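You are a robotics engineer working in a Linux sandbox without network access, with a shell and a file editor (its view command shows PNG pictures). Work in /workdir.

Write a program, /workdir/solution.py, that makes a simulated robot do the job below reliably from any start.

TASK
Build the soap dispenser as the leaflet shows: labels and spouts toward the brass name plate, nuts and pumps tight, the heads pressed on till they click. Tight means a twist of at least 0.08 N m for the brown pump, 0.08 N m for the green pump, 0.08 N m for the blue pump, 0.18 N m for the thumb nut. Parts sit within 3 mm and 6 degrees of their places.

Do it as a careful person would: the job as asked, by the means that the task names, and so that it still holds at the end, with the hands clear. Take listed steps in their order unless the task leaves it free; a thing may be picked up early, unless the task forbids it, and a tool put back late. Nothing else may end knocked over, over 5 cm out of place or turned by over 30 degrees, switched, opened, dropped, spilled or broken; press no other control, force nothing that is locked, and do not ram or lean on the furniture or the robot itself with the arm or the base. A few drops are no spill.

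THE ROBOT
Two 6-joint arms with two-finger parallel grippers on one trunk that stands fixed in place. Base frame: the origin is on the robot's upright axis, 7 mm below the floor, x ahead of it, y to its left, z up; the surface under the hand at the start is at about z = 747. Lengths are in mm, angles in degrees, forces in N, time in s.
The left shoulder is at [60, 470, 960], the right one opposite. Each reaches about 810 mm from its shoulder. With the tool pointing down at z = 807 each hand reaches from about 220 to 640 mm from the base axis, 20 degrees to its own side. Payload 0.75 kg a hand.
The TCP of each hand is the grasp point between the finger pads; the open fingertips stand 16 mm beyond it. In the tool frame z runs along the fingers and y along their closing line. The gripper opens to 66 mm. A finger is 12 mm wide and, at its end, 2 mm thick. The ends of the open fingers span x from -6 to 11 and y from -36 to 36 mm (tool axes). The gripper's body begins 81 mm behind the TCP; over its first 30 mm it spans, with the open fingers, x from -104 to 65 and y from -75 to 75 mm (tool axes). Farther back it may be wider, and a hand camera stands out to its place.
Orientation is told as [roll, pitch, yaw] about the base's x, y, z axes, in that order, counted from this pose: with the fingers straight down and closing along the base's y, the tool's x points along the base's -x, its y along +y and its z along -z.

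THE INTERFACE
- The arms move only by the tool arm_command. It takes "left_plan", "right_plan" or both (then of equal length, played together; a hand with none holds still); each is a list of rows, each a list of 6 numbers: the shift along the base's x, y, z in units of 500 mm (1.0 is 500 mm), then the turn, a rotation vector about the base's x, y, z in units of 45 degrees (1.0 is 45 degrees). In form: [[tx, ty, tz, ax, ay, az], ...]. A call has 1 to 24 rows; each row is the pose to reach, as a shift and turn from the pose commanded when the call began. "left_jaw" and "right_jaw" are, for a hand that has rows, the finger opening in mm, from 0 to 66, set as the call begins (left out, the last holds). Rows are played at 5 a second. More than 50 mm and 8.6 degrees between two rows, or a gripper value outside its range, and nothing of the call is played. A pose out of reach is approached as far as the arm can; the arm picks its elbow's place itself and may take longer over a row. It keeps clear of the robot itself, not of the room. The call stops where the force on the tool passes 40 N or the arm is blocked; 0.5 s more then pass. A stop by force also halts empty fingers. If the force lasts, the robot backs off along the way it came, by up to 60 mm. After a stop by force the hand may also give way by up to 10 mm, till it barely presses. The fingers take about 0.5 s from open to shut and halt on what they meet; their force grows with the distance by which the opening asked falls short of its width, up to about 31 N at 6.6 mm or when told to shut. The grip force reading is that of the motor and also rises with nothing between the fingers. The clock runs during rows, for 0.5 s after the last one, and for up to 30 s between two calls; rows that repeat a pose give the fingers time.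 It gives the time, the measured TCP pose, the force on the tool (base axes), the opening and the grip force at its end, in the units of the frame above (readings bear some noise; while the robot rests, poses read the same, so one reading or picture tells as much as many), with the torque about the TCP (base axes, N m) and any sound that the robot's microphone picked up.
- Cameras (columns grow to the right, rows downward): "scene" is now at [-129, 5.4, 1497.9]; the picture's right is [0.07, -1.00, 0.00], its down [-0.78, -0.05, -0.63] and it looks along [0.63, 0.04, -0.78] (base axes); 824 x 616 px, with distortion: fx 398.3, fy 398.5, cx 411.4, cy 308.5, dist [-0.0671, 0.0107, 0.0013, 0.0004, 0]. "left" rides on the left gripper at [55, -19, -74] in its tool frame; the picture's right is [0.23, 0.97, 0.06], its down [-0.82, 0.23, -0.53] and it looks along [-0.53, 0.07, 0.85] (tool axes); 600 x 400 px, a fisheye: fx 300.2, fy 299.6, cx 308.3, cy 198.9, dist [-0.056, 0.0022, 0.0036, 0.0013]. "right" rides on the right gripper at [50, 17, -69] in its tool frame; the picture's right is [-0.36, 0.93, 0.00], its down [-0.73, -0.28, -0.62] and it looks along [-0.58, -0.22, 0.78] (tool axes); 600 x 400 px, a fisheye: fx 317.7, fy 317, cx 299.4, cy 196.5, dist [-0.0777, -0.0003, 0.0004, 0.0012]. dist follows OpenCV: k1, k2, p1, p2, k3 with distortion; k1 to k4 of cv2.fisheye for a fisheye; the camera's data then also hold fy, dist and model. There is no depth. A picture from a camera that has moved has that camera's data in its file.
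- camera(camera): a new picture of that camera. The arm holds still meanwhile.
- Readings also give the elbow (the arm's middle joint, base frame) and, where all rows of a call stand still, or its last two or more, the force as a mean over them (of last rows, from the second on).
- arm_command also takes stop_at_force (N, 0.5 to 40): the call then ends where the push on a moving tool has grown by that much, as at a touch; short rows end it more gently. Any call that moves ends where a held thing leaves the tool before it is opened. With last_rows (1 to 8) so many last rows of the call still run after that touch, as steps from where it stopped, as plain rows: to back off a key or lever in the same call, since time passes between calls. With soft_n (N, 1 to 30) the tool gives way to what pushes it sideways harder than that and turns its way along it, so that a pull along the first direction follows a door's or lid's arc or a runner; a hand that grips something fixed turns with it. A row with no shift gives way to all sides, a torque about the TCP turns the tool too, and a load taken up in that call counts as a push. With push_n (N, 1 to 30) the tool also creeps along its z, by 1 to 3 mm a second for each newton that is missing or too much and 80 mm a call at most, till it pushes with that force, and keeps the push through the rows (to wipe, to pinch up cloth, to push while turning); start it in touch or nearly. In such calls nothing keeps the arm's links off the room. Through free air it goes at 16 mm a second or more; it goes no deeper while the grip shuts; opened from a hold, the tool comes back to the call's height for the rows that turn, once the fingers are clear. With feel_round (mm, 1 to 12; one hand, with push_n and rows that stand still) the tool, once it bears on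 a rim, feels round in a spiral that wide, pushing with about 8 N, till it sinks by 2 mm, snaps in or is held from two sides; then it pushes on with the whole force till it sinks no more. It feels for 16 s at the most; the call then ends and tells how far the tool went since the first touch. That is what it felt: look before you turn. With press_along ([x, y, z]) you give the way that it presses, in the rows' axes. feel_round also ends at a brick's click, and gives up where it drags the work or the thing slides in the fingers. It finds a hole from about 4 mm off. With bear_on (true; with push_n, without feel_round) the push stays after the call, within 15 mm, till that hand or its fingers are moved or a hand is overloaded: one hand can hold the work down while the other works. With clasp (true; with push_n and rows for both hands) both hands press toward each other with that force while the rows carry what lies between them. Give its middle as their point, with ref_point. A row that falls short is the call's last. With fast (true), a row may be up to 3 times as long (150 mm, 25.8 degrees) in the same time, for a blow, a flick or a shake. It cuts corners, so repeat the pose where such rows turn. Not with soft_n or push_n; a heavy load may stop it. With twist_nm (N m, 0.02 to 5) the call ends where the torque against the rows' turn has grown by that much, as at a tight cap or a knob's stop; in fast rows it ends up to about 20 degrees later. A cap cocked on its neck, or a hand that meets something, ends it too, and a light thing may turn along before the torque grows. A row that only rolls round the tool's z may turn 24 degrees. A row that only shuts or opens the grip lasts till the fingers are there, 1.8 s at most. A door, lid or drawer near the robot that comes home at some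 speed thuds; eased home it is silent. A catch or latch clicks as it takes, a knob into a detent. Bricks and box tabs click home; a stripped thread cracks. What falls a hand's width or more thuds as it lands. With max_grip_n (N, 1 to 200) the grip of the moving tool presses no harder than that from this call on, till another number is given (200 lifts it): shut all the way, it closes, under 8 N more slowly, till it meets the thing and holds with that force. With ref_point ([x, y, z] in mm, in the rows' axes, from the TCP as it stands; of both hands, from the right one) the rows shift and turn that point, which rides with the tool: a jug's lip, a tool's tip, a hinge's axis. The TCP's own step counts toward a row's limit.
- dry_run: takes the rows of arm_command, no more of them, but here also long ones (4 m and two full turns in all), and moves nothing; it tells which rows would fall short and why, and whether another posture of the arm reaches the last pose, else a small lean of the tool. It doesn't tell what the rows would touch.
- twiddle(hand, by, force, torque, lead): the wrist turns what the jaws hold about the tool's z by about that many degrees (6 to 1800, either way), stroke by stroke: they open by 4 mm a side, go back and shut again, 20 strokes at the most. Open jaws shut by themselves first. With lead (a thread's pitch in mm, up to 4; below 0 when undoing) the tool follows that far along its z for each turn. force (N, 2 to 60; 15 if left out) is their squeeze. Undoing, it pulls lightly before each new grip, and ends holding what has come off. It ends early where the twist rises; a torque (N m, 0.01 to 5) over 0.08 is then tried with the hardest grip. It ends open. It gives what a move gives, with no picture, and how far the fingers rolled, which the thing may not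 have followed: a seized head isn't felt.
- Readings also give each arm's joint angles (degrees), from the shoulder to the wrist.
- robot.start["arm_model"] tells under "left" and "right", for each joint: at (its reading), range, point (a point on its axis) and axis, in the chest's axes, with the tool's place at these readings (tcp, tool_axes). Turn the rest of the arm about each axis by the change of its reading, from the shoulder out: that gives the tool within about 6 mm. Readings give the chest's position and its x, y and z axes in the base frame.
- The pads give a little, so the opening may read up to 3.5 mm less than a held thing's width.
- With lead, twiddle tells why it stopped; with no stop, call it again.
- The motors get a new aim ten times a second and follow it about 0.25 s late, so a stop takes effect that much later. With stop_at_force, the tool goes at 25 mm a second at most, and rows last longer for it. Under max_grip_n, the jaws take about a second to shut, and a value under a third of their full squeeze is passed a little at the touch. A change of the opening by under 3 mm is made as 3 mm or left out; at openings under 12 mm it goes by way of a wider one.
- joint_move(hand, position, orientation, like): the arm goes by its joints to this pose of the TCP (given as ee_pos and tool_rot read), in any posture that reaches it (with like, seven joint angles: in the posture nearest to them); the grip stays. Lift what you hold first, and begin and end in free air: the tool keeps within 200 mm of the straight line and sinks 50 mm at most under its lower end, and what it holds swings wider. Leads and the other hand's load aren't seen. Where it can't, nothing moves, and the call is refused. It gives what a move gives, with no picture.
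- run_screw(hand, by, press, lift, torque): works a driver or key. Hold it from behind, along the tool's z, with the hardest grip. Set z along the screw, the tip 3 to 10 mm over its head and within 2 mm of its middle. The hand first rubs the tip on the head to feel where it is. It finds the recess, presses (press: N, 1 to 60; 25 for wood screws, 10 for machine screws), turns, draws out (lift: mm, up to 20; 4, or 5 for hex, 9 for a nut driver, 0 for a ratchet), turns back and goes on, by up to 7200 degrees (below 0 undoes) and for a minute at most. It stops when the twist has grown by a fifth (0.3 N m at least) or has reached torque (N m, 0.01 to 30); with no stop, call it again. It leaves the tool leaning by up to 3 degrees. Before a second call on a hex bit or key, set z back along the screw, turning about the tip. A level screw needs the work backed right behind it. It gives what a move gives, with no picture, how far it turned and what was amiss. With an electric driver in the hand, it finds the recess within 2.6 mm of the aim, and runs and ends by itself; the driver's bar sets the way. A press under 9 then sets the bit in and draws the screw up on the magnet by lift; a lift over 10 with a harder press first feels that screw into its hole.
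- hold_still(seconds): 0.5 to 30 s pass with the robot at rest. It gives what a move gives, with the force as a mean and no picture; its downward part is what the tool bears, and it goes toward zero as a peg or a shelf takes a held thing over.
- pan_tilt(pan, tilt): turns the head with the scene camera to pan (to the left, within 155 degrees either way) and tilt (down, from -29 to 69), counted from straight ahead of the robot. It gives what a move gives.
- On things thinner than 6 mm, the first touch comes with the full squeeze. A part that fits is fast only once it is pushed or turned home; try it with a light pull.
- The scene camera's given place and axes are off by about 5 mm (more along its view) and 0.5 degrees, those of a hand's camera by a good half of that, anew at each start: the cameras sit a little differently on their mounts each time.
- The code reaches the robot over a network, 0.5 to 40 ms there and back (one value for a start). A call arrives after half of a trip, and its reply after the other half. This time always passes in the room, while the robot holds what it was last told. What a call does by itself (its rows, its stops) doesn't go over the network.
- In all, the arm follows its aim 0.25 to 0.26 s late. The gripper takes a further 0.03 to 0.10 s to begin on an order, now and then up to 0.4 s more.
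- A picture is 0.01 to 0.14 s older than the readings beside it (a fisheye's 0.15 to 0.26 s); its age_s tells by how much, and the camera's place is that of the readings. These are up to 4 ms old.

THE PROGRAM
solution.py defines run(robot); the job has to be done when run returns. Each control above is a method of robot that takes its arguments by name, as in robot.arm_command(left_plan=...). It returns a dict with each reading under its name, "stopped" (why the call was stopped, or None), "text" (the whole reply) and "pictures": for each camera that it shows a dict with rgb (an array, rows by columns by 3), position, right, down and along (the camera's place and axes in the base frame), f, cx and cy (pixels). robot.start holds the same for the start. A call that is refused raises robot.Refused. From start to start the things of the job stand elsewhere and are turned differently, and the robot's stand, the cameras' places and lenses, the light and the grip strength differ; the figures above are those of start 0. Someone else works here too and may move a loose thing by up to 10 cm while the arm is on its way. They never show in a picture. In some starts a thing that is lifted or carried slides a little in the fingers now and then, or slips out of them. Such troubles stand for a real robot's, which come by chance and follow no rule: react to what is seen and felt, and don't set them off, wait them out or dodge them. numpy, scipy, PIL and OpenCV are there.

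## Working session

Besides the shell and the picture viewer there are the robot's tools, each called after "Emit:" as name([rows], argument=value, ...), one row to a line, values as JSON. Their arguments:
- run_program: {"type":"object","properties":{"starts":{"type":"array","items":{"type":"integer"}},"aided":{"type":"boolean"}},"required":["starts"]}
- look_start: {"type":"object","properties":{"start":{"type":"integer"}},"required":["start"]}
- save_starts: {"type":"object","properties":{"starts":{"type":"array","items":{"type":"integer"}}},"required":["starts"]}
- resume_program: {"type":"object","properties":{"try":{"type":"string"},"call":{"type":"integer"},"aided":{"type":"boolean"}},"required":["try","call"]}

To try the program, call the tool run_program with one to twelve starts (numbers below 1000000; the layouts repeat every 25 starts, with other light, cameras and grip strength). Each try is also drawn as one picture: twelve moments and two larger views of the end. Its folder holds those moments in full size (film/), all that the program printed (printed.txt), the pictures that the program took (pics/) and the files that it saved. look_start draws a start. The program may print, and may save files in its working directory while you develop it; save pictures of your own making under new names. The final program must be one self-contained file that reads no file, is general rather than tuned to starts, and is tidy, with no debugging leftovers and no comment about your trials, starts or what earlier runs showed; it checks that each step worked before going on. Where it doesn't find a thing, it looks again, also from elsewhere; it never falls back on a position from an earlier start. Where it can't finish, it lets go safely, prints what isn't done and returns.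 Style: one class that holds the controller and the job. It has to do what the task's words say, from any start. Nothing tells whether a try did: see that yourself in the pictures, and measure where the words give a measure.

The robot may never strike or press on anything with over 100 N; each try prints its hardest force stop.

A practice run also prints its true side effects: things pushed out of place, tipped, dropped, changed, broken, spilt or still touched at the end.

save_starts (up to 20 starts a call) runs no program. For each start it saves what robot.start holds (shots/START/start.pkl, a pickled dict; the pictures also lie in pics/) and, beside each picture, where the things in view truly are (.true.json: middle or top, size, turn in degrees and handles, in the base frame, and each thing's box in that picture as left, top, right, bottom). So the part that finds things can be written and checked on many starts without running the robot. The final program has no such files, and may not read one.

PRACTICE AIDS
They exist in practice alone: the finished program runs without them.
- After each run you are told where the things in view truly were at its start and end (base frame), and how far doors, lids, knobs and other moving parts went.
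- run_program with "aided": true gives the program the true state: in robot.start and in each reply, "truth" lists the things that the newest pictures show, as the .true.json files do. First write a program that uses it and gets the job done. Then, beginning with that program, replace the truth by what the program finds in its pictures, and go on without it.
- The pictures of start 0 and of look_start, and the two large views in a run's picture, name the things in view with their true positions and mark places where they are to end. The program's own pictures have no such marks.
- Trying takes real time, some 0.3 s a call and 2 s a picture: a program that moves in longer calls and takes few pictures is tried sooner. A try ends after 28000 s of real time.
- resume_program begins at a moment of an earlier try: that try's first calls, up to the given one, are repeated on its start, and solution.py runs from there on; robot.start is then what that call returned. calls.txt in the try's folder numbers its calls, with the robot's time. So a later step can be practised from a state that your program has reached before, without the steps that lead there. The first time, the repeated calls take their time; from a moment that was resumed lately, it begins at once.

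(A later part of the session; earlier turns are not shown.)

```bash
cd /workdir; cat src/60_moving.py src/65_finding.py
```

```text
    # Moving. Paths are lists of joint angles as the arm reads them.

    def solve(self, arm, poses):
        return inverse(invert(arm.root.pose) @ poses @ invert(arm.slack.pose)) - arm.bias

    def obstacles(self, *but):
        """The solids of the room and of the things in it. The table's top comes first."""
        return np.concatenate([placed(TABLE_TOP, self.table.pose), self.fixtures]
                              + [self.solids(thing) for thing in without(self.known(), but)
                                 if not thing.hand])

    def balls(self, arm, jaw=0):
        """The balls of a hand and its load."""
        load = hull(arm.load, arm.load.pose) if arm.load else np.zeros((0, 4))
        return np.r_[hand_balls(max(jaw, self.opening(arm))), load]

    def room(self, arm, path, balls, solids):
        """The free distance round the forearm and the hand's balls, at each posture."""
        elbow, wrist, tool = forward(path + arm.bias)
        forearm = carry(arm.root.pose, np.linspace(wrist, elbow, 5, axis=-2))
        points = np.concatenate([carry(arm.root.pose @ tool, balls[:, :3]), forearm], -2)
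        return np.min(clearance(solids, points) - np.r_[balls[:, 3], [40] * 5], -1)

    def band(self, arm, joints):
        return friction(joints)[0] * arm.stiction

    def play(self, arm, path, jaw=None, force=None, **options):
        """Runs a path and tells whether it was stopped.

        The rows aim past each joint's dead band, and past its give under the force.
        """
        start, lag, plan = commanded(arm.joints, arm.lag), arm.lag, [np.zeros(6)]
        for before, joints in zip([arm.joints, *path], path):
            band = self.band(arm, joints)
            moves = abs(joints - before) > 0.02
            lag = np.where(moves, np.sign(joints - before) * band, np.clip(lag, -band, band))
            if force is not None:
                lag = give(joints, force)
            step = gap(commanded(joints, lag), start)
            count = int(max(length((step - plan[-1]).reshape(2, 3)) / (47, 8.1))) + 1
            plan += list(np.linspace(plan[-1], step, count + 1)[1:])
        if jaw is not None:
            options[f"{arm.name}_jaw"] = float(jaw)
        return self.send(arm, plan[1:], path[-1] + lag, **options)

    def send(self, arm, steps, aim, **options):
        """Plays steps from the commanded pose, which end with the joints aimed at these angles."""
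        plan = np.array([*steps[:23], steps[:24][-1]]) / np.repeat([500, 45], 3)
        reply = self.call("arm_command", **{f"{arm.name}_plan": plan.tolist()}, **options)
        stopped = bool(reply["stopped"]) or "out of reach" in reply["text"] or len(steps) > 24
        arm.lag = -friction(arm.joints)[1] * bool(reply["stopped"]) if stopped else aim - arm.joints
        return stopped

    def roll(self, arm, angle, pace=23, pitch=0, **options):
        """Turns the wrist alone to an angle, following a thread. Tells whether it was stopped."""
        start, by = commanded(arm.joints, arm.lag), angle - arm.joints[5] - arm.lag[5]
        step = np.r_[start[:3, 2] * pitch / 360, start[:3, 2]] * by
        aim = inverse(nudge(start, step)) - friction(arm.joints)[1]
        steps = np.linspace(0 * step, step, int(abs(by) / pace) + 2)[1:]
        return self.send(arm, steps, aim, **options)

    def swing(self, arm, path, jaw=None):
        """Runs a path through free air. What the joints fall short shows their friction."""
        before = arm.lag / self.band(arm, arm.joints)
        if self.play(arm, path, jaw):
            raise RuntimeError(f"the {arm.name} arm was stopped: {self.reading['stopped']}")
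        band, short = self.band(arm, arm.joints), path[-1] - arm.joints
        change = (arm.lag - short) / band - np.clip(before, -1, 1)
        if length(path[-1] - path[0]) < 15 and abs(before[1]) < 1.5:
            learnt = 0.5 * short * change / (change ** 2 + 1) / np.maximum(band, 0.5)
            arm.stiction = np.clip(arm.stiction * np.exp(np.clip(learnt, -0.2, 0.2)), 0.6, 2.2)
        arm.lag = np.clip(arm.lag, -band, band)

    def stay(self, arm, rows=1, **options):
        """Holds the commanded pose, while the fingers or a push do their work."""
        options[f"{arm.name}_plan"] = [[0.0] * 6] * rows
        return self.call("arm_command", **options)

    def jaw(self, arm, opening, **options):
        self.stay(arm, 3, **{f"{arm.name}_jaw": float(opening)}, **options)

    def push(self, arm, joints, force):
        self.play(arm, [joints] * 3, force=-Z * force)

    def line(self, arm, goal, pace=20):
        """A straight path to a tool pose, with so many mm to a row."""
        step = gap(goal, self.tool(arm))
        count = int(np.clip(max(length(step[:3]) / pace, length(step[3:]) / 5) + 1, 1, 20))
        path = self.solve(arm, nudge(self.tool(arm), np.linspace(0 * step, step, count + 1)[1:]))
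        if headroom(path).min() < -8:
            raise RuntimeError(f"the {arm.name} hand can't reach its goal")
        return path

    def glide(self, arm, goal, pace=20):
        self.swing(arm, self.line(arm, goal, pace))

    def trim(self, arm, goal, tip=ROOM):
        """Corrects a small sideways miss of a point of the tool without the sticky shoulder."""
        joints, weights = arm.joints + arm.bias, np.array([1, 1, 0.2, 0.7, 0.7, 1.5])
        here = self.tool(arm) @ tip
        rates = leverage(arm.root.pose, forward(joints)[2], here[:3, 3]) @ jacobian(joints)
        rates = rates * weights[:, None] * (1, 0, 1, 1, 1, 1)
        step = np.linalg.solve(rates.T @ rates + 0.3 * np.eye(6),
                               rates.T @ (gap(goal @ tip, here) * weights))
        self.swing(arm, [arm.joints + step * (abs(step) > 0.02)])

    def settle(self, arm, goal, tolerance=1.0, pace=20):
        """Brings the tool to a pose in free air, creeping up on it against the friction."""
        for _ in range(6):
            miss = gap(goal, self.tool(arm))
            if abs(miss[2]) > 1 + tolerance or length(miss) > 5:
                self.glide(arm, goal, pace)
            elif max(length(miss[:2]), length(miss[3:])) > tolerance:
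                self.trim(arm, goal)
            else:
                break

    def route(self, arm, goal, jaw):
        """A path to a posture that keeps the arm and its load clear of everything."""
        balls, solids, ends = self.balls(arm, jaw), self.obstacles(), np.array([arm.joints, goal])
        spare, best, found = self.room(arm, ends, balls, solids), None, 0
        for attempt in range(300):
            raising = self.random.uniform(0, min(4 * attempt, 40), (2, 1))
            vias = ends + raising * (0, -1, 0.3, 0, 0.7, 0)
            vias += self.random.normal(0, min(attempt / 6, 15), (2, 6)) * (0.5, 0, 1, 0.5, 0.7, 1)
            path = through(np.r_[ends[:1], np.clip(vias, LOWEST, HIGHEST), ends[1:]])
            places = forward(path)[2][:, :3, 3]
            needed = np.min(spare[:, None] - 2 + length(places - places[[0, -1], None]) / 5, 0)
            lack = np.max(np.minimum(needed, 35) - self.room(arm, path, balls, solids))
            cost = len(path) + 10 * max(lack, 0)
            if not best or cost < best.cost:
                best = Record(path=path[1:], cost=cost, lack=lack)
            found += lack <= 0
            if found > 3 or (found and not attempt):
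                break
        if best.lack > 8:
            raise RuntimeError(f"no free way for the {arm.name} hand")
        return best.path

    def travel(self, arm, goal, jaw=None):
        """Takes an arm to a posture, after parking the other one."""
        for other in self.arms:
            if other is not arm and not other.parked:
                self.park(other)
        arm.parked = False
        self.follow_route(arm, goal, jaw)

    def follow_route(self, arm, goal, jaw):
        path, arm.haven = self.route(arm, goal, jaw or 0), None
        for piece in np.array_split(path, len(path) // 17 + 1):
            self.swing(arm, piece, jaw)
        arm.haven = self.tool(arm)[:3, 3]

    def retreat(self, arm):
        """Takes a hand straight back to where its last travel ended."""
        tool = self.tool(arm)
        if arm.haven is not None and length(arm.haven - tool[:3, 3]) > 10:
            self.glide(arm, shift(arm.haven - tool[:3, 3]) @ tool, 12)

    def park(self, arm):
        side = np.sign(arm.shoulder[1, 3])
        self.follow_route(arm, inverse(shift((200, 50 * side, 100)) @ DOWN), None)
        arm.parked = True

    # Finding things

    def inspect(self, points, normals, weights, arm=None, distance=(200, 340), choices=40):
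        """Looks from where a hand's camera best sees these points of a surface."""
        count, solids, options = 600, self.obstacles(), []
        astray = any(not thing.trust for thing in (self.base, self.stand, *self.bottles))
        lowest = self.table.pose[2, 3] + max(self.ceiling, 150 * astray)
        for arm in [arm] if arm else self.arms:
            targets = self.random.choice(points, count, p=weights / weights.sum())
            lean, tilt, spin = self.random.uniform((-35, -15, -150), (35, 70, 150), (count, 3)).T
            poses = (turn(Z, heading(targets - arm.shoulder[:3, 3])) @ turn(X, lean)
                     @ turn(Y, -tilt) @ DOWN @ turn(Z, spin))
            eyes = poses @ arm.camera.pose @ shift(Z * self.random.uniform(*distance, (count, 1)))
            poses = shift(targets - eyes[:, :3, 3]) @ poses
            path, balls = self.solve(arm, poses), self.balls(arm)
            fine = (headroom(path) > 8) & (poses[:, 2, 3] > lowest)
            path, poses = path[fine][:choices], poses[fine][:choices]
            if not len(path):
                continue
            for joints, pose, room in zip(path, poses, self.room(arm, path, balls, solids)):
                arm.view.pose = pose @ arm.camera.pose
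                screens = np.r_[solids, placed(arm.fingers.shape.solids, pose)]
                gain = weights @ sight(arm.view, screens, points, normals) * (room > 30)
                effort = 1 + length(joints - arm.joints) / 600 + 0.3 * arm.parked
                options.append(Record(arm=arm, joints=joints, worth=gain / effort))
        best = max(options, key=lambda option: option.worth, default=None)
        if best and best.worth > 0:
            self.travel(best.arm, best.joints)
            self.look(best.arm)

    def overview(self):
        for arm in self.arms:
            if not arm.parked:
                self.park(arm)
        self.look()

    def scan(self, weights, arm=None, choices=40):
        """Looks at the table where it hasn't been seen well."""
        weights = weights * (self.unseen + 1e-3) * (self.bare > -0.3) + 1e-9
        chosen = self.random.choice(len(weights), 500, p=weights / weights.sum())
        points = carry(self.table.pose, self.cells[chosen] + 10 * Z)
        self.inspect(points, Z, np.ones(len(points)), arm, choices=choices)

    def survey(self):
        """Finds everything, and teaches the filter each arm's errors from a few postures."""
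        self.call("pan_tilt", pan=0, tilt=52)
        self.overview()
        for arm in self.arms:
            for _ in range(6):
                points = np.array([thing.pose[:3, 3] + 40 * Z for thing in self.known()
                                   if thing.trust] + [(400, 0, 800)])
                self.inspect(points, Z, np.exp(-length(points - arm.shoulder[:3, 3]) / 300), arm,
                             (240, 380), choices=4)
                self.ceiling -= 8
        for thing in self.things[1:]:
            self.find(thing)
        self.ceiling, self.home = 70, self.stand.pose
        self.fixtures = np.r_[self.fixtures, placed(BAR_REST, self.bar.pose)]

    def examine(self, thing, paints=range(BLUE + 1)):
        """Takes a close look at a thing, or at its faces with these paints."""
        skin = moved(thing.shape, self.pose(thing)).skin
        skin = thinned(shape(skin=[skin[np.isin(skin[:, 7], paints)]]), 150).skin
        size = length(np.ptp(skin[:, :3], axis=0))
        self.inspect(skin[:, :3] + 2 * skin[:, 3:6], skin[:, 3:6], skin[:, 6],
                     distance=(130 + size / 2, 280 + size / 2))

    def find(self, thing):
        """Looks for a thing till it is beyond doubt: where it was, then ever farther off and
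        in ever stranger stances."""
        if thing.found and not thing.trust:
            self.unseen[:] = 1
        for attempt in range(24):
            if thing.trust > SURE - attempt / 200:
                break
            thing.upset = max(thing.upset, min(attempt // (2 if thing.found else 8), 2))
            if thing.trust and attempt % 3 < 2:
                self.examine(thing)
            elif attempt % 6 == 2:
                self.overview()
            else:
                centre = thing.pose[:2, 3] if thing.found else (420, 0)
                radius = 100 + 40 * attempt if thing.found else 600
                self.scan(np.exp(-(length(self.cells[:, :2] - centre) / radius) ** 2))
        else:
            raise LookupError(f"the {thing.name} is nowhere to be seen")
        if thing.round and abs(thing.pose[2, 2]) < 0.9:
            thing.pose = thing.pose @ turn(Z, heading(-thing.pose[2]))

    def read_mark(self, thing):
        """Finds a thing and its label or plate, and tells whether its front is beyond doubt."""
        for attempt in range(7):
            self.find(thing)
            lead = thing.votes[0] - thing.votes[1:].max(initial=0 if attempt < 3 else -np.inf)
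            if lead > 100 or len(thing.twins) == 1 or slant(thing.pose[:3, 2]) > 30:
                return True
            self.examine(thing, MARKS)
        return False
```

```bash
cd /workdir; cat src/70_handling.py
```

```text
    # Planning moves

    def table_edge(self):
        """The outline of the bare table that has been seen, as an upright solid."""
        bare = np.uint8(self.bare > 0.3).reshape(len(set(self.cells[:, 0])), -1)
        bare = cv2.morphologyEx(bare, cv2.MORPH_OPEN, np.ones((5, 5)), borderValue=0)
        return np.insert(ConvexHull(self.cells[bare.ravel() > 0, :2]).equations, 2, 0, 1)[None]

    def effort(self, arm, tools):
        tilt = slant(-tools[..., :3, 2])
        return strain(self.solve(arm, tools)) + np.where(tilt > 76, np.inf, (tilt / 50) ** 2)

    def takings(self, arm, thing, grips, others):
        """Grips on a thing where the hand fits in, and their costs: the easiest and some more."""
        tools = self.pose(thing) @ np.array([grip.pose for grip in grips])
        costs = self.effort(arm, tools) + [grip.cost for grip in grips]
        jaws = np.array([grip.jaw for grip in grips]) * np.isfinite(costs)
        solids = np.r_[others, self.solids(thing)]
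        for jaw in set(jaws) - {0}:
            room = self.room(arm, self.solve(arm, tools[jaws == jaw]), hand_balls(jaw), solids)
            costs[jaws == jaw] += np.where(room < 0, np.inf, np.exp(-abs(room)))
        costs += self.random.uniform(0, 0.2 + self.mishaps, len(grips))
        usable = np.argsort(costs)[:np.isfinite(costs).sum()]
        usable = np.r_[usable[:40], self.random.permutation(usable[40:])[:40]]
        return [grips[index] for index in usable], costs[usable]

    def access(self, thing, others):
        """The cost of the easiest way to take a thing from among these solids."""
        best = np.inf
        for arm in self.arms:
            for grip, cost in zip(*self.takings(arm, thing, thing.grips, others)):
                way = cost + 1.5 < best and self.way(arm, thing, thing.pose, grip, others, 0)
                best = min(best, cost + way.risk) if way else best
        return best

    def way(self, arm, thing, pose, grip, others, rise):
        """The shifts that lead out from a grip on a thing at this pose, and their risk.

        With a rise, the thing is in the dispenser and the way leads that far straight up.
        """
        tool, balls = pose @ grip.pose, hand_balls(grip.jaw)
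        solids = others if thing.hand else np.r_[others, placed(thing.shape.solids, pose)]
        if self.room(arm, self.solve(arm, tool[None]), balls, solids)[0] < 0:
            return None
        flat = [unit(axis * (1, 1, 0)) for axis in (-tool[:3, 2], pose[:3, 2], -pose[:3, 2])]
        steps, ways = np.array([0, 0.12, 0.3, 0.5, 0.75, 1]), []
        for rank, out in enumerate([rise * Z] if rise else [70 * Z, -80 * tool[:3, 2]]
                                   + [size * axis for size in (70, 150) for axis in flat]):
            shifts = np.outer(steps, out)
            if rank > 1:
                shifts = shifts[[0, 1, 2, 3, 5, 5]] + np.outer((0, 12, 12, 12, 12, 60), Z)
            path = self.solve(arm, shift(shifts) @ tool)
            if headroom(path).min() < 0:
                continue
            room = self.room(arm, path, balls, solids[1:])
            if not rise:
                load = self.room(arm, path, hull(thing, invert(grip.pose)), others[1:])
                room = np.minimum(room, load + 6 * (steps < 0.2))
            if room.min() > 0 and room[-1] > 4:
                ways.append(Record(shifts=shifts, risk=rank / 5 + 3 * np.exp(-room / 3).max()))
                if room.min() > 4:
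                    break
        return min(ways, key=lambda way: way.risk, default=None)

    def plan(self, thing, goals, grips, costs=0, rise=0, keep_off=()):
        """The easiest move of a thing to one of the goals: an arm, a grip and both ways."""
        others, moves = self.obstacles(thing), []
        crowded = np.concatenate([others, *keep_off])
        for arm in [thing.hand] if thing.hand else self.arms:
            if thing.hand:
                usable = [altered(arm.grip, pose=invert(thing.pose))]
                taking, ways_in = 0, {0: Record(risk=0)}
            else:
                (usable, taking), ways_in = self.takings(arm, thing, grips, others), {}
            poses = np.reshape([grip.pose for grip in usable], (-1, 4, 4))
            totals = (taking + self.effort(arm, goals[:, None] @ poses)
                      + np.reshape(costs, (-1, 1)) + 0.2 * arm.parked)
            trials = np.zeros(len(goals))
            for row, column in zip(*np.unravel_index(np.argsort(totals, None), totals.shape)):
                total, grip = totals[row, column], usable[column]
                if trials.sum() > 200 or total + 0.3 >= min([move.cost for move in moves] + [np.inf]):
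                    break
                if trials[row] > 3 + 400 / len(goals):
                    continue
                if column not in ways_in:
                    ways_in[column] = self.way(arm, thing, self.pose(thing), grip, others,
                                               thing.mounted and thing.fitting.rise)
                way_in = ways_in[column]
                way_out = way_in and self.way(arm, thing, goals[row], grip, crowded, rise)
                trials[row] += 20 if way_out else bool(way_in)
                if way_out:
                    moves.append(Record(arm=arm, grip=grip, goal=goals[row], way_in=way_in,
                                        way_out=way_out, cost=total + way_in.risk + way_out.risk))
        return min(moves, key=lambda move: move.cost, default=None)

    def seats(self, thing):
        """The poses on the base where a part may go and no other one is."""
        taken = [other.seat[:3, 3] for other in self.parts if other.mounted and other is not thing]
        return np.concatenate([shift(place) @ thing.fitting.spins for place in thing.places
                               if all(length(spot - place) > 5 for spot in taken)])

    def free_spots(self, thing, rests, keep_off):
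        """Resting poses on bare table, and their costs for being near other things or the edge."""
        cells = self.cells[(self.bare > 0.3) & (self.cells[:, 0] < 620)
                           & (abs(self.cells[:, 1]) < 580)]
        spots = (self.table.pose @ shift(self.random.choice(cells, 2500))
                 @ turn(Z, self.random.uniform(0, 360, 2500)) @ self.random.choice(rests, 2500))
        points = carry(spots, hull(thing, ROOM)[:, :3])
        margin = -clearance(self.table_edge(), points).max(-1) - (45 if thing.round else 30)
        solids = np.concatenate([self.obstacles(thing)[1:], *keep_off])
        shadows = points * (1, 1, 0) + carry(self.table.pose, 6 * Z)
        room = np.minimum(clearance(solids, shadows), clearance(solids, points)).min(-1)
        fine = (room > 20) & (margin > 0)
        return spots[fine], 3 * np.exp(-room[fine] / 30) + 4 * np.exp(-margin[fine] / 30)

    def plan_mount(self, thing):
        return self.plan(thing, self.site @ self.seats(thing),
                         [grip for grip in thing.grips if grip.final], rise=thing.fitting.rise)

    def onward(self, thing, poses, site):
        """Each arm's effort to mount a part from each of these poses, by its reach alone."""
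        tools = np.array([grip.pose for grip in thing.grips if grip.final])
        seats, efforts = site @ self.seats(thing)[:, None] @ tools, []
        for arm in self.arms:
            mounting = np.maximum(*[self.effort(arm, shift(Z * height) @ seats)
                                    for height in (0, thing.fitting.rise)]).min(0)
            best = np.argsort(mounting + self.random.uniform(0, 2, len(tools)))[:60]
            taking = self.effort(arm, poses[:, None] @ tools[best])
            efforts.append(np.min(taking + mounting[best], -1))
        return np.array(efforts)

    def plan_relay(self, thing, rests, waiting):
        """A move to a free spot away from the waiting things; if possible, one to mount from."""
        keep_off = self.reserved + [self.solids(other, 40) for other in waiting]
        spots, costs = self.free_spots(thing, rests, keep_off + [placed(STAND_PLACE, self.home)])
        costs += length(spots[:, :3, 3] - self.pose(thing)[:3, 3]) / 500
        costs += self.random.uniform(0, 0.5, len(costs))
        if not thing.fitting:
            return self.plan(thing, spots, thing.grips, costs, keep_off=keep_off)
        onward, moves = self.onward(thing, spots, self.site), []
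        astray = 12 + length(spots[:, :2, 3] - (330, 0)) / 40
        for _ in range(8):
            move = self.plan(thing, spots, thing.grips, costs + np.minimum(onward.min(0), astray),
                             keep_off=keep_off)
            if not move:
                break
            if self.plan_mount(altered(thing, pose=move.goal, hand=None, mounted=False)):
                return move
            moves.append(move)
            spacing = length(spots[:, :3, 3] - move.goal[:3, 3])
            costs += 2 * (spacing < 50)
            onward[onward[:, spacing < 1].min(1).argmin()] += 2
        return moves[self.random.integers(len(moves))] if moves else None

    # Picking up and putting down

    def confirm(self, arm, thing, planned):
        """Looks whether a thing still is where a move was planned for."""
        self.look(arm)
        if not thing.trust or max(departure(thing, self.pose(thing), planned)) > 15:
            raise RuntimeError(f"the {thing.name} isn't where it was")

    def shut(self, arm, thing):
        self.jaw(arm, 0)
        if abs(self.opening(arm) + 1 - arm.grip.width) > 4:
            thing.trust = thing.fit = 0
            raise RuntimeError(f"the grip missed the {thing.name}")

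    def grasp(self, thing, move):
        """Closes a hand on a thing, and tells the thing's pose in it."""
        arm, grip, shifts, planned = move.arm, move.grip, move.way_in.shifts, self.pose(thing)
        self.note("move", thing, arm, move.cost, move.goal[:3, 3], grip.width,
                  slant(-(planned @ grip.pose)[:3, 2]), shifts[-1])
        arm.grip = grip
        self.travel(arm, self.solve(arm, shift(shifts[-1]) @ planned @ grip.pose), grip.jaw)
        self.confirm(arm, thing, planned)
        path = self.solve(arm, shift(shifts) @ self.pose(thing) @ grip.pose)
        if self.room(arm, path, self.balls(arm), self.obstacles(thing)[1:]).min() < -4:
            raise RuntimeError(f"something has come in the way to the {thing.name}")
        if length(shifts[-1] * (1, 1, 0)) > 60:
            self.swing(arm, through([arm.joints, path[-2]]))
        self.settle(arm, shift(shifts[2]) @ self.pose(thing) @ grip.pose, 2)
        self.confirm(arm, thing, planned)
        self.settle(arm, self.pose(thing) @ grip.pose, 1.0, 8)
        held = invert(self.tool(arm)) @ self.pose(thing)
        self.shut(arm, thing)
        self.note("gripped", thing, self.opening(arm), gap(held, invert(grip.pose)))
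        return shift(-Y * carry(held @ grip.pose, 11 * Z)) @ held

    def pick(self, thing, move):
        arm, held = move.arm, self.grasp(thing, move)
        self.assume(thing, held, (0.8, 0.3, 0.8, 0.7, 1, 0.7), hand=arm)
        arm.load, arm.sighted, start = thing, None, self.tool(arm)
        for offset in move.way_in.shifts[[1, -2, -1]]:
            self.glide(arm, shift(offset) @ start, 12)
        self.look(arm)

    def holding(self, arm, pose):
        """The tool pose that brings the arm's load to this pose."""
        return pose @ invert(arm.load.pose)

    def release(self, arm, pose, sigma, under):
        thing, arm.load = arm.load, None
        thing.upset = 0
        self.assume(thing, pose, sigma, under=under)
        self.let_go(arm)

    def let_go(self, arm):
        self.jaw(arm, arm.grip.jaw)
        self.retreat(arm)
        self.look(arm)

    def relay(self, thing, move):
        """Carries a thing to another place on the table."""
        arm, shifts = move.arm, move.way_out.shifts
        if not thing.hand:
            self.pick(thing, move)
        self.travel(arm, self.solve(arm, self.holding(arm, shift(shifts[-1]) @ move.goal)))
        self.look(arm)
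        self.settle(arm, self.holding(arm, shift(shifts[1]) @ move.goal), 2)
        self.play(arm, self.line(arm, self.holding(arm, shift(-Z) @ move.goal), 3))
        self.push(arm, arm.joints, 0)
        self.jaw(arm, self.opening(arm) + 4)
        thing.trust = 0
        self.release(arm, move.goal, (3, 3, 0.3, 0.2, 0.2, 5), self.table)

    def set_aside(self, thing, *waiting):
        """Moves a thing to a free spot. A neighbour that keeps the hand off it goes first.

        What can't be set down in its usual stance is laid on its side, or let go a bit higher.
        """
        for attempt in range(7):
            rests = thing.rests[:1 + (attempt > 2)]
            if thing.hand:
                rests = shift(2.5 * attempt * Z) @ rests
            else:
                self.find(thing)
            blocker = not thing.hand and len(waiting) < 2 and self.blocker(thing, waiting)
            if blocker:
                self.set_aside(blocker, thing, *waiting)
            elif move := self.plan_relay(thing, rests, waiting):
                self.displaced |= thing is self.stand
                return self.relay(thing, move)
        raise RuntimeError(f"the {thing.name} can't be moved")

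    def loose_parts(self):
        return [part for part in self.parts if not (part.mounted or part.hand or part is self.bar)]

    def distance(self, thing, solids):
        return clearance(solids, hull(thing, self.pose(thing))[:, :3]).min()

    def blocker(self, thing, waiting):
        """The neighbour that keeps the hands off a thing, if any. The stand is the last resort."""
        cost = min(self.access(thing, self.obstacles(thing)), 15)
        movable = self.loose_parts() + [self.stand] * int(cost + 2 * self.mishaps > 9)
        others = sorted(without(movable, (thing, *waiting)),
                        key=lambda other: self.distance(thing, self.solids(other)))[:5]
        for gone in [[other] for other in others] + [others[:count] for count in range(2, 6)]:
            if cost > 3.5 and gone and self.access(thing, self.obstacles(thing, *gone)) < cost - 2.5:
                return gone[-1]
        return None

    def restore_stand(self):
        """Puts the pump stand back if it had to give way."""
        for _ in range(3):
            if not self.displaced:
                return
            self.find(self.stand)
            move = self.plan(self.stand, self.home[None], self.stand.grips)
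            if move:
                self.relay(self.stand, move)
            self.displaced = length(gap(self.stand.pose, self.home)) > 20
        raise RuntimeError("the pump stand isn't back in its place")
```

```bash
cd /workdir; cat src/20_shapes.py; cat dev/wrap.py ex/common.py ex/job.py; cat sm lg lq pt
```

```text
# Shapes. A shape has edge samples for fitting, skin samples for colour, and convex solids
# (rows of planes, negative inside) for hiding and for collisions.

SILHOUETTE, CREASE, OPENING, FLANK = range(4)
TABLE, LABEL, PALE, SLATE, BLACK, BRASS, WOOD, BROWN, GREEN, BLUE = range(10)
MARKS = (LABEL, BRASS)
SIDES = 12


def shape(edges=(), skin=(), solids=()):
    return Record(edges=np.vstack([np.zeros((0, 15)), *edges]),
                  skin=np.vstack([np.zeros((0, 8)), *skin]),
                  solids=np.reshape(solids, (-1, SIDES + 2, 4)))


def join(*parts):
    return shape([part.edges for part in parts], [part.skin for part in parts],
                 np.concatenate([part.solids for part in parts]))


def moved(body, pose):
    edges, skin, rotation = body.edges.copy(), body.skin.copy(), pose[:3, :3].T
    edges[:, :12] = (edges[:, :12].reshape(-1, 3) @ rotation).reshape(-1, 12)
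    skin[:, :6] = (skin[:, :6].reshape(-1, 3) @ rotation).reshape(-1, 6)
    edges[:, :3] += pose[:3, 3]
    skin[:, :3] += pose[:3, 3]
    return shape([edges], [skin], placed(body.solids, pose))


def placed(solids, pose, grow=0.0):
    return solids @ invert(pose) - (0, 0, 0, grow)


def thinned(body, count):
    """The same shape with about that many samples of each sort."""
    def pick(samples):
        golden = np.arange(len(samples)) * 0.618034 % 1
        return samples[golden * len(samples) < count]
    return shape([pick(body.edges)], [pick(body.skin)], body.solids)


def rows(points, *columns):
    return np.hstack([points] + [np.ones((len(points), 1)) * np.reshape(column, (-1, width))
                                 for column, width in columns])


def spread(start, end, spacing):
    """Evenly spread values or points between two ends, and their true spacing."""
    start, end = np.asarray(start, float), np.asarray(end, float)
    size = np.linalg.norm(end - start)
    count = max(2, round(size / spacing))
    return np.linspace(start, end, 2 * count + 1)[1::2], size / count


def edge(start, end, face, other, radius=0, kind=CREASE):
    """A straight edge between two faces. A rounded one is given by its axis."""
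    along = np.subtract(end, start)
    points, spacing = spread(start, end, 1.5 + length(along) / 40)
    return shape([rows(points, (unit(along), 3), (face, 3), (other, 3),
                       ((radius, kind, spacing), 3))])


def circle(count):
    return turn(Z, spread(0, 360, 360 / count)[0])[:, :3, 0]


def rim(centre, radius, up=1, rounding=0, kind=SILHOUETTE):
    outward = circle(int(8 + 2 * radius))
    points = centre + outward * (radius - rounding) - Z * up * rounding
    return shape([rows(points, (np.cross(Z, outward), 3), (Z * up, 3), (outward, 3),
                       ((rounding, kind, 2 * np.pi * radius / len(points)), 3))])


def crease(height, radius):
    """The near side of a circular crease, which counts little from afar."""
    ring = rim(Z * height, radius, -1)
    ring.edges[:, 14] /= 3
    return ring


def solid(normals, points):
    planes = np.c_[normals, -np.sum(np.multiply(normals, points), -1)]
    return shape(solids=np.resize(planes, (SIDES + 2, 4)))


def block(low, high, paint, rounding=0, kind=CREASE):
    ends = np.array([low, high], float)
    core = ends + [[rounding], [-rounding]]
    parts = [solid(np.r_[-np.eye(3), np.eye(3)],
                   np.repeat(ends + [[0.3 * rounding], [-0.3 * rounding]], 3, 0))]
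    for axis in range(3):
        one, two = (axis + 1) % 3, (axis + 2) % 3
        for near, far in grid((0, 1), (0, 1)).astype(int):
            line = core.copy()
            line[:, one], line[:, two] = core[near, one], core[far, two]
            parts.append(edge(*line, np.eye(3)[one] * (2 * near - 1),
                              np.eye(3)[two] * (2 * far - 1), rounding, kind))
        for side in (0, 1):
            ticks = [spread(*span, 3 + np.ptp(span) / 22)[0] for span in ends.T]
            ticks[axis] = [ends[side, axis]]
            points = grid(*ticks)
            area = np.ptp(ends[:, one]) * np.ptp(ends[:, two]) / len(points)
            parts.append(shape(skin=[rows(points, (np.eye(3)[axis] * (2 * side - 1), 3),
                                          ((area, paint), 2))]))
    return join(*parts)


def rod(x, low, high, radius, paint, rounding=0, kind=SILHOUETTE):
    """An upright cylinder on the x axis."""
    foot, top, outward = np.array([x, 0, low]), np.array([x, 0, high]), circle(SIDES)
    levels, spacing = spread(foot, top, 3 + (high - low) / 22)
    wall = (levels[:, None] + outward * radius).reshape(-1, 3)
    cap = np.vstack([outward * radius * 0.4, outward * radius * 0.8])
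    skin = [rows(wall, (np.tile(outward, (len(levels), 1)), 3),
                 ((2 * np.pi * radius * spacing / SIDES, paint), 2))]
    skin += [rows(centre + cap, (Z * up, 3), ((np.pi * radius ** 2 / len(cap), paint), 2))
             for centre, up in ((foot, -1), (top, 1))]
    inset = 0.97 * radius - 0.3 * rounding
    return join(shape(skin=skin),
                solid(np.r_[outward, [-Z, Z]],
                      np.r_[foot + outward * inset, [foot, top - 0.3 * rounding * Z]]),
                *[edge(foot, top - Z * rounding, X, Y, side * radius, FLANK) for side in (-1, 1)],
                rim(top, radius, 1, rounding, kind), rim(foot, radius, -1))


def repaint(body, low, high, paint):
    points = body.skin[:, :3]
    body.skin[np.all((points >= low) & (points <= high), -1), 7] = paint
    return body


def bare(body):
    return shape(skin=[body.skin], solids=body.solids)


def finger(side):
    """A wedge on its root, counted from its half of the opening."""
    tip = np.array([[-1.4, 0, 16], [8.6, 0, 16], [8.6, 1.7, 16], [-1.4, 1.7, 16]]) * (1, side, 1)
    root = np.c_[[-16.4, 16.9, 16.9, -16.4], side * np.repeat([4.14, 20.2], 2), [-26] * 4]
    faces = side * unit(np.cross(np.roll(tip, -1, 0) - tip, tip - root))
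    low, high = sorted([side * 8, side * 33])
    parts = [solid(np.r_[faces, [Z, -Z]], np.r_[tip, [tip[0], root[0]]]),
             bare(block((-18, low, -75), (28, high, -27), BLACK))]
    for k, share in enumerate((1.6, 0.85, 0.85, 0.85)):
        end = tip[k] + (root[k] - tip[k]) * share
        parts += [edge(tip[k], end, faces[k - 1], faces[k], kind=SILHOUETTE),
                  edge(tip[k], tip[(k + 1) % 4], faces[k], Z, kind=SILHOUETTE)]
    return join(*parts)


def make_base():
    body = block((-135, -39, 0), (135, 39, 35.5), SLATE)
    walls = [((-135, -39, 0), (135, 39, 12))]
    walls += [((-135, y, 0), (135, y + 14, 35.5)) for y in (-39, 25)]
    walls += [((x, -39, 0), (x + size, 39, 35.5))
              for x, size in ((-135, 48), (-37, 12), (25, 12), (87, 48))]
    body.solids = join(*[block(*wall, SLATE) for wall in walls]).solids
    parts = [repaint(body, (-40, -40, 9), (40, -38, 26), BRASS)]
    for x in POCKETS:
        repaint(body, (x - 25, -25, 35), (x + 25, 25, 36), BLACK)
        for across, along in ((X, Y), (-X, Y), (Y, X), (-Y, X)):
            middle = X * x + Z * 35.5 + across * 25
            parts.append(edge(middle - along * 25, middle + along * 25, Z, -across, kind=OPENING))
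    for x in POSTS:
        parts += [rod(x, 35.5, 107.5, 6.9, PALE), bare(rod(x, 107.5, 122, 3, PALE))]
    return join(*parts)


def make_bottle(paint):
    body = block((-23.1, -23.1, 0), (23.1, 23.1, 92.7), paint, 3, SILHOUETTE)
    return join(repaint(body, (-17, -24, 33), (17, -23, 82), LABEL),
                rod(0, 97, 122, 10.5, paint), rim(Z * 122, 8.4, kind=OPENING))


def make_bar():
    body = block((-132, -20, 0), (132, 20, 6), PALE, kind=SILHOUETTE)
    for x in POCKETS:
        body.skin = body.skin[length(body.skin[:, :2] - (x, 0)) > 14]
    return join(body, *[rim((x, 0, 6), 12.7, kind=OPENING) for x in POCKETS],
                *[rim((x, 0, 6), 3.9, kind=OPENING) for x in POSTS])


def make_pump(paint):
    return join(rod(0, 0, 18, 16, paint, 2.5), bare(rod(0, 18, 25, 8, paint)),
                rod(0, 25, 35.7, 4, PALE, 1.5), rod(0, -14, 0, 5.6, PALE),
                rod(0, -98, -19, 2, PALE),
                *[crease(*ring) for ring in ((18, 14.5), (18, 8), (25, 8), (35.7, 3))])


def make_head(paint):
    return join(rod(0, 0, 20, 12.5, paint, 2.7), crease(20, 11),
                block((-3.9, -35.8, 12.3), (3.9, -11.5, 19.7), paint, 1.5, SILHOUETTE))


def make_nut():
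    return rod(0, 0, 16, 13.1, BRASS, 3.5)


def make_stand():
    parts = [block((-95, -24, 102.2), (95, 24, 110), WOOD)]
    for x in (-89, 89):
        parts += [block((x - 5.7, -24, 11), (x + 5.7, 24, 102.2), WOOD),
                  block((x - 14, -45, 0), (x + 14, 45, 11.3), WOOD)]
    return join(*parts, *[rim((x, 0, 110), 8.3, kind=OPENING) for x in (-60, 0, 60)])


def make_leaflet():
    board = moved(block((-210, 0, 0), (210, 2, 303), PALE, kind=SILHOUETTE), turn(X, -29.2))
    return join(board, shape(solids=block((-205, 140, 0), (205, 190, 230), PALE).solids))


POCKETS, POSTS = (-62, 0, 62), (-116, 116)
FINGERS = {side: finger(side) for side in (-1, 1)}
TABLE_TOP = solid([Z], [-1.5 * Z]).solids
DECK = block((-400, -620, -66), (177, 620, 0), BLACK).solids
BAR_REST = block((-100, -62, -14), (100, 62, -5), WOOD).solids
STAND_PLACE = block((-103, -45, 0), (103, 45, 110), WOOD).solids
FINISHED = block((-135, -39, 0), (135, 39, 160), SLATE).solids


# ---- development wrapper (not part of the final program)
import sys, pickle, time, os, traceback
sys.path.insert(0, '/workdir/dev')
np.set_printoptions(precision=1, suppress=True, linewidth=200)


class Counter:
    def __init__(s, robot, n=0):
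        s.r, s.n, s.start, s.Refused, s.truth, s.log = robot, n, robot.start, robot.Refused, {}, []
        s.keep(robot.start)

    def keep(s, o):
        s.seen = o.get('truth', [])
        for t in s.seen:
            key = t['name']
            if 'nut' in key:
                old = [k for k in s.truth if 'nut' in k]
                old.sort(key=lambda k: length(np.subtract(s.truth[k]['centre'], t['centre'])))
                key = 'nut%d' % len(old) if not old or (len(old) < 2 and length(np.subtract(s.truth[old[0]]['centre'], t['centre'])) > 20) else old[0]
            s.truth[key] = t

    def __getattr__(s, name):
        if name.startswith('__'): raise AttributeError(name)
        def f(**k):
            o = getattr(s.r, name)(**k); s.n += 1; s.keep(o)
            s.log.append((s.n, name, {a: b for a, b in k.items()}, {a: b for a, b in o.items() if a != 'pictures'}))
            if o.get('stopped'): print(f'[{s.n}] {name} stopped:', o['stopped'])
            snd = [l for l in o.get('text', '').split('\n') if 'sound' in l or 'heard' in l]
            if snd: print(f'[{s.n}]', *snd)
            return o
        return f


class Dev(Dispenser):
    def say(s, *a):
        print(f'[{s.robot.n}]', *[np.round(x, 1) if isinstance(x, (float, np.floating)) else x for x in a])

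    def note(s, w, *a):
        import util
        if w == 'look':
            v = a[0]; nm = v.arm.name if v.arm else 'scene'
            os.makedirs('o', exist_ok=True)
            cv2.imwrite(f'o/{s.robot.n:04d}.jpg', util.overlay(s, v, 1.5), [cv2.IMWRITE_JPEG_QUALITY, 85])
            pickle.dump((s.robot.n, nm, v.pose, {t.name: s.pose(t) for t in s.known()}, [(s.tool(a), s.opening(a)) for a in s.arms], (v.arm.camera if v.arm else s.scene).tint, s.deck_contrast), open('looks.pkl', 'ab'))
            s.say(nm, ' '.join(f"{util.short(t)}{'?' * (not t.trust)}{t.fit * 100:.0f}" for t in s.known() if t.fit or not t.trust))
        elif w == 'seek':
            if a[2] > .4: s.say('  seek', a[0].name, a[1][:3, 3].round(), (100 * np.array(a[2:])).astype(int))
        elif w == 'begin':
            s.say('BEGIN', a[0].name, 't', s.reading['t']); s.save(util.short(a[0])[:-1])
        elif w == 'trouble':
            s.troubles = getattr(s, 'troubles', 0) + 1; assert s.troubles < 14 and s.reading['t'] < 3300
            s.say('TROUBLE', ' < '.join(f.name for f in traceback.extract_tb(sys.exc_info()[2])[:0:-1])); s.save(f'trouble{s.robot.n}')
        elif w == 'jump':
            s.say('  jump', a[0].name, np.array(a[2:]))
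        else:
            s.say(w, *[x.name if hasattr(x, 'name') else x for x in a])
            t = a[0] if w == 'seated' else ([x.load for x in s.arms if x.load] + [None])[0] if w in ('sunk', 'pressed', 'line') else None
            if t and s.robot.truth: s.say('   truly', s.truly(t))

    def report(s):
        import util
        m, med, E = util.compare(s, list(s.robot.truth.values()))
        s.say('errors', m, 'median', med, ' '.join(f'{util.short(t)}{e}' for t, e in E if abs(e).max() > 2.5))

    def truly(s, t):
        import util
        T = list(s.robot.truth.values()); B = util.true_pose([u for u in T if 'base' in u['name']][0])
        B[:3, :3] = s.base.pose[:3, :3] if length(gap(B, s.base.pose)[3:]) < 1.5 else B[:3, :3]
        c = [u for u in T + s.robot.seen if util.kind_of(u['name']) == t.kind and util.colour_of(u['name']) in (None, t.paint)]
        u = min(c, key=lambda u: length(util.true_pose(u)[:3, 3] - s.pose(t)[:3, 3]))
        g = gap(invert(B) @ util.true_pose(u), t.seat); m = {'nut': 1e-9, 'pump': 1e-9, 'bar': 180}.get(t.kind, 360)
        return np.r_[g[:3], u['tilt'], (g[5] + m / 2) % m - m / 2]

    def verdict(s):
        import util
        E = [(t, s.truly(t)) for t in s.parts if t.mounted]
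        s.say('VERDICT', sum(t.done for t in s.parts), 'done', 'worst', np.max([[length(e[:3]), length(e[3:])] for t, e in E] + [[0, 0]], 0), ' '.join(f'{util.short(t)}{e}' for t, e in E if length(e[:3]) > 2.2 or length(e[3:]) > 3.5))

    def save(s, name):
        r, s.robot = s.robot, None
        rd, s.reading = s.reading, {k: v for k, v in s.reading.items() if k not in ('pictures', 'truth')}
        pickle.dump((r.n, r.truth, vars(s)), open(f'{name}.pkl', 'wb'))
        s.robot, s.reading = r, rd
        s.say('checkpoint', name)


def run(robot):
    t0 = time.time(); out, sys.stdout = sys.stdout, open('dev.txt', 'w', buffering=1)
    if RESUME:
        n, truth, state = pickle.load(open(RESUME, 'rb'))
        d = Dev.__new__(Dev); vars(d).update(state); d.robot = Counter(robot, n); d.robot.truth = truth
        import util; util.upgrade(d)
    else:
        d = Dev(Counter(robot)); pickle.dump(robot.start, open('start.pkl', 'wb'))
    try:
        experiment(d)
    except Exception:
        traceback.print_exc(file=sys.stdout); d.save('crash')
    pickle.dump(d.robot.log, open('log.pkl', 'wb'))
    print('calls', d.robot.n, 'real', round(time.time() - t0), 'sim', d.reading['t'], 'cpu', round(time.process_time())); sys.stdout = out
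def tr(d,name):
    return [(t['centre'],t['yaw'],t['tilt']) for t in d.robot.seen if t['name']==name]
def state(d,a,txt=''):
    r=d.reading; d.say(txt,'t',r['t'],'F',r[a.name+'_force'],'T',r[a.name+'_wrist_torque'],'open',r[a.name+'_opening'])
def extra(d):
    d.say([l for l in d.reading['text'].split('\n') if not l.startswith(('left','right','chest','head','t:'))])
def experiment(d):
    d.build()
    if d.robot.truth: d.verdict()
#!/bin/bash
# sm run : verdicts and troubles
for d in $(ls -d runs/$1_start* | sort -V); do r=$(basename $d); echo "== $r $(grep VERDICT $d/dev.txt | tr -s ' ' | cut -c1-150) $(grep -c Traceback $d/dev.txt)"; grep -A1 '^Trouble' $d/dev.txt | grep -v '^--' | paste - - | sed -E 's/Trouble: (.*)\t(\[[0-9]+\]) TROUBLE (.*)/\2 \1 | \3/; s/; the commanded pose is now the measured one//; s/ < /</g' | uniq -c -f1 | tr -s ' ' | cut -c1-170; done
#!/bin/bash
# lg run_start [from] [to] : log without routine lines
awk -v a=${2:-0} -v b=${3:-99999} '{ if (match($0,/^\[[0-9]+\]/)) n=substr($0,2,RLENGTH-2)+0; if (n>=a && n<=b) print }' /workdir/runs/$1/dev.txt | tr -s ' ' | sed 's/; the commanded pose is now the measured one//' | cut -c1-${W:-170}
#!/bin/bash
./lg "$@" | grep -v -e ' seek ' -e checkpoint | grep -v -E '^\[[0-9]+\] (left|right|scene)'
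#!/bin/bash
# pt run 'part' : the log of a part
./lq $1 | awk -v p="BEGIN $2" 'index($0,"BEGIN"){on=index($0,p)} on'
```

```bash
cd /workdir; cat dev/t36.py; ps aux | grep t36 | head; cat /tmp/a.txt; echo; cat /tmp/b.txt; ./sm 039
```

```text
from util import *
for r in sys.argv[1:]:
    log=pickle.load(open(f'/workdir/runs/{r}/log.pkl','rb')); K=[l[0] for l in log if l[1]=='camera']
    d=replay(r,upto=K[12]); T={}
    for l in log[:K[12]]:
        for t in l[3].get('truth',[]): T[(t['name'],tuple(np.round(np.array(t['centre'])/20)))]=t
    m,med,E=compare(d,list(T.values()))
    print(r,m,med,' '.join(f'{short(t)}{e}' for t,e in E if abs(e).max()>3.5),' '.join(f'{short(t)}{t.trust:.2f}' for t in d.things if t.trust<.65),flush=True)
agent     9261  0.0  0.0   4320  2636 ?        S    13:00   0:00 grep t36
035_start0 [] [ 2.56 -1.35 -3.39] rB:[-2.4   1.53  0.06 90.34] 
035_start1 [] [-0.55  1.6  -3.04]  rH:0.65

036_start18 [] [ 2.46  0.37 -3.88] lf:[ 4.    0.44  1.56 -0.09] bP:0.61 gH:0.63 2N:0.64
036_start19 [] [ 0.4   0.92 -2.71]  gH:0.64
== 039_start27 [1244] VERDICT 12 done worst [1.5 2.06]  0
 1 [903] the brown head isn't where it was | confirm<come_over<press_home<install
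 2 [995] the blue head isn't where it was | confirm<come_over<press_home<install
 5 [1032] the blue head didn't click | press_home<install
== 039_start28 [1008] VERDICT 12 done worst [1.56 4.18] gH:[-0.35 0.29 -0. 0. 4.18] 0
 1 [787] the brown head isn't where it was | confirm<grasp<pick<relay<set_aside<fetch<mount<install
== 039_start30  2
 1 [303] the first nut has slid in the fingers | check_hold<fetch<mount<install
 1 [658] the right arm was stopped: stopped in row 5 (right hand): the held thing left the tool | swing<glide<settle<line_up<mount<install
 1 [699] the left arm was stopped: stopped in row 5 (left hand): the force on the tool passed its limit at 49 N (the readings are from after the stop) | swing<glide<settl
 1 [765] the brown pump is nowhere to be seen | find<read_mark<fetch<mount<install
 1 [782] the brown pump isn't where it was | confirm<grasp<pick<relay<set_aside<fetch<mount<install
 1 [798] the left arm was stopped: stopped in row 7 (left hand): the held thing left the tool | swing<follow_route<travel<relay<set_aside<fetch<mount<install
 1 [817] the left arm was stopped: stopped in row 14 (left hand): the arm was blocked (hand on something outside) | swing<follow_route<travel<inspect<examine<find<read_ma
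 1 [897] the left arm was stopped: stopped in row 8 (left hand): the held thing left the tool | swing<follow_route<travel<relay<set_aside<fetch<mount<install
 1 [922] the brown pump has slid in the fingers | check_hold<fetch<mount<install
 4 [924] the brown pump can't be moved | set_aside<recover
 1 Trouble: the brown pump can't be moved	Traceback (most recent call last):
== 039_start31 [921] VERDICT 0 done worst [0 0]  0
 9 [104] the pump stand is nowhere to be seen | find<survey
== 039_start32 [976] VERDICT 11 done worst [2.03 1.94]  0
 1 [587] the brown pump isn't where it was | confirm<grasp<pick<fetch<mount<install
== 039_start33 [1239] VERDICT 12 done worst [1.42 2.29]  0
 1 [350] the second nut isn't where it was | confirm<grasp<pick<relay<set_aside<fetch<mount<install
 1 [547] the brown pump won't go in | mount<install
 1 [646] the brown pump has slid in the fingers | check_hold<line_up<mount<install
 1 [971] the brown head isn't where it was | confirm<grasp<pick<fetch<mount<install
 1 [1006] the brown head has slid in the fingers | check_hold<line_up<mount<install
== 039_start35 [1065] VERDICT 9 done worst [1.45 1.77]  0
 1 [679] the right arm was stopped: stopped in row 4 (right hand): the force on the tool passed its limit at 41 N (the readings are from after the stop) | swing<glide<set
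 1 [843] the brown head isn't where it was | confirm<come_over<press_home<install
 8 [1036] the brown head can't be moved | set_aside<fetch<mount<install
== 039_start41 [1172] VERDICT 12 done worst [1.61 3.1 ]  0
 1 [101] the green pump isn't where it was | confirm<grasp<pick<relay<set_aside<clear_way<place_base
== 039_start42 [923] VERDICT 12 done worst [1.67 3.42]  0
 1 [101] the brown head isn't where it was | confirm<grasp<pick<relay<set_aside<clear_way<place_base
== 039_start47 [1027] VERDICT 12 done worst [1.23 2.08]  0
== 039_start49 [1044] VERDICT 11 done worst [2.17 2.62]  0
 1 [164] the left arm was stopped: stopped in row 5 (left hand): the held thing left the tool | swing<glide<pick<relay<set_aside<fetch<mount<install
 1 [532] the brown pump isn't where it was | confirm<grasp<pick<fetch<mount<install
 1 [692] the grip missed the green pump | shut<tighten<install
== 039_start61 [1029] VERDICT 12 done worst [1.35 2.19]  0
```

```bash
cd /workdir; ./lg 039_start35 660 700 | grep -v seek; echo; ./lg 039_start35 780 860 | grep -v seek
```

```text
[666] twists [-17 66 18 44 47 218 247] -50.2
[669] left lf:88 base:75 bar:62 rB:81 gB:78 bB:74 rP:70 gP:63 rH:71 bH:51 1N:92
[669] seated green pump [-0.95 -0.71 1.91 -0.02 0.29 -9.41] 63 75
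[669] truly [ 0.15 -0.12 -0. 0. 0. ]
[669] BEGIN blue pump t 1067.9
[669] checkpoint bP
[669] move blue pump right 3.7 [347.19 8.83 854.6 ] 32 41.9 [ 0. 0. 70.]
[674] right bP:62 rH:76
[677] right bP:40 rH:72
[679] arm_command stopped: stopped in row 4 (right hand): the force on the tool passed its limit at 41 N (the readings are from after the stop)
Trouble: the right arm was stopped: stopped in row 4 (right hand): the force on the tool passed its limit at 41 N (the readings are from after the stop)
[679] TROUBLE swing < glide < settle < grasp < pick < fetch < mount < install
[679] checkpoint trouble679
[683] jump blue pump [235.37 -13.11 2.44 1.05 -1.62 0.35 0.67]
[683] right base:76 st:75 bP:63 rH:74
[683] move blue pump right 3.7 [347.29 8.73 854.65] 32 41.8 [ 0. 0. 70.]
[685] right bP:64 rH:73
[688] right bP:62 rH:69
[694] gripped blue pump 31.0 [ 0.05 0.02 0.82 0.18 0.39 -0.1 ]
[698] right bP:78 rH:75

[782] right base:44 gB:68 bB:65 rH:81 gH:79 bH:66 1N:52
[790] right base:44 gB:65 bB:70 rH:71 bH:65 1N:53
[790] move brown head left 2.3 [399.15 119.99 880.61] 25 27.0 [ 0. 0. 70.]
[795] left st:68 rH:63 bH:71
[799] left st:72 rH:61 bH:75
[804] gripped brown head 23.8 [-0.18 -0.24 -1.62 -0.07 0.15 0.2 ]
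[808] left st:63 rH:72 bH:72
[811] left lf:73 base:71 st:70 bar:48 rP:63 gP:79 rH:69 bH:74 2N:80
[813] left lf:69 base:69 st:71 bar:49 rP:64 gP:74 rH:67 bH:72 2N:78
[813] line [ 0.77 -1.31 23.48] [-0.45 0.22 -0.07]
[813] truly [ 2.41 -0.6 34.07 1. 0.55]
[815] left lf:72 base:68 st:69 bar:43 rB:79 rP:60 gP:68 rH:67 bH:71 2N:81
[815] line [ 1.28 1.91 12.89] [-0.07 -0.26 0.16]
[815] truly [-0.74 -0.96 23.08 1. 0.53]
[817] left lf:72 base:66 st:71 bar:35 rB:77 rP:58 gP:69 rH:68 bH:70 2N:78
[817] line [-1.68 2.05 3.84] [0.5 0.19 0.27]
[817] truly [ 0.54 -3.65 14.07 1. 0.51]
[819] left lf:72 base:66 st:71 bar:37 rB:74 rP:63 gP:69 rH:67 bH:71 2N:82
[819] line [-0.97 0.04 3.31] [ 0.19 0.02 -0.19]
[819] truly [ 1.02 -2.29 13.08 1. 0.49]
[821] left lf:65 base:65 st:69 bar:37 rB:78 rP:58 gP:67 rH:67 bH:70 2N:82
[821] line [-0.1 -0.73 3.1 ] [-0.11 -0.05 -0.11]
[821] truly [ 1.49 -0.95 13.08 1. 0.48]
[823] left lf:74 base:64 st:69 bar:33 rB:78 rP:54 gP:67 rH:68 bH:68 2N:83
[823] line [ 0.57 -0.23 3.06] [-0.13 0.06 0.01]
[823] truly [ 1.49 -0.94 13.08 1. 0.46]
[825] left lf:77 base:68 st:75 bar:36 rB:73 rP:59 gP:66 rH:69 bH:68 2N:84
[825] line [0.2 0.83 2.72] [0.13 0.16 0.2 ]
[825] truly [ 0.59 -1.37 13.08 1. 0.46]
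[827] left lf:71 base:68 st:71 bar:36 rB:76 rP:63 gP:70 rH:64 bH:70 2N:81
[827] line [ 0.64 -0.96 2.94] [-0.23 -0.08 -0.17]
[827] truly [ 1.49 -0.93 13.08 1. 0.45]
[829] left lf:73 base:60 st:69 bar:34 rB:75 rP:59 gP:67 rH:64 bH:70 2N:79
[829] line [-0.47 -0.34 1.72] [-0.13 0.1 -0.03]
[829] truly [ 1.92 -1.83 12.08 1. 0.44]
[831] push 12 [1.1, -1.3, 11.0] [395.79 120.51 910.1 ]
[832] push 16 [-0.8, -0.2, 13.5] [395.29 120.33 909.68]
[833] push 20 [1.5, -2.5, 18.2] [395.29 120.64 909.47]
[834] push 24 [0.1, -0.4, 21.0] [394.89 120.87 909.26]
[836] slid brown head 5.2
[836] left lf:74 base:64 st:71 bar:27 rB:73 rP:59 gP:64 rH:67 bH:67 2N:80
[836] sunk [-2.88 1.27 11.28 0.48 -4.27 2.89] [0.7, -0.9, 1.1]
[836] truly [ 0.8 -5.43 10.07 4. 3.45]
[837] pulled [-1.26 2.12 2.74 0.87 0.51 0.02] [1.0, -0.4, -4.9]
[839] heard: thud
[841] left lf:81 base:65 st:70 bar:49 rP:64 gP:76 rH:?7 bH:73 2N:82
[843] left lf:86 base:80 st:70 bar:77 rB:43 rP:69 gP:73 rH:?31 2N:76
Trouble: the brown head isn't where it was
[843] TROUBLE confirm < come_over < press_home < install
[843] checkpoint trouble843
[846] left lf:85 base:78 st:68 bar:69 rB:43 rP:71 gP:71 rH:?27 2N:77
[848] left lf:81 base:58 st:57 rB:65 gB:66 rP:64 gP:67 bP:71 rH:?11 2N:89
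[850] left lf:85 base:74 rB:63 gB:63 bB:63 rP:69 gP:64 bP:67 rH:?15 bH:61
[852] left lf:46 base:71 rB:72 gB:87 rP:61 gP:61 rH:?9 bH:68 2N:86
[854] left lf:77 base:34 bar:45 rB:60 gB:75 bB:78 rP:64 gP:62 bP:71 rH:?8 bH:69 1N:91 2N:85
[857] left base:69 gB:72 bB:77 bP:70 rH:?0 2N:40
[860] left lf:83 base:86 bar:51 rB:70 gB:69 bB:23 rP:71 gP:74 bP:75 rH:?0 bH:69 2N:84
```

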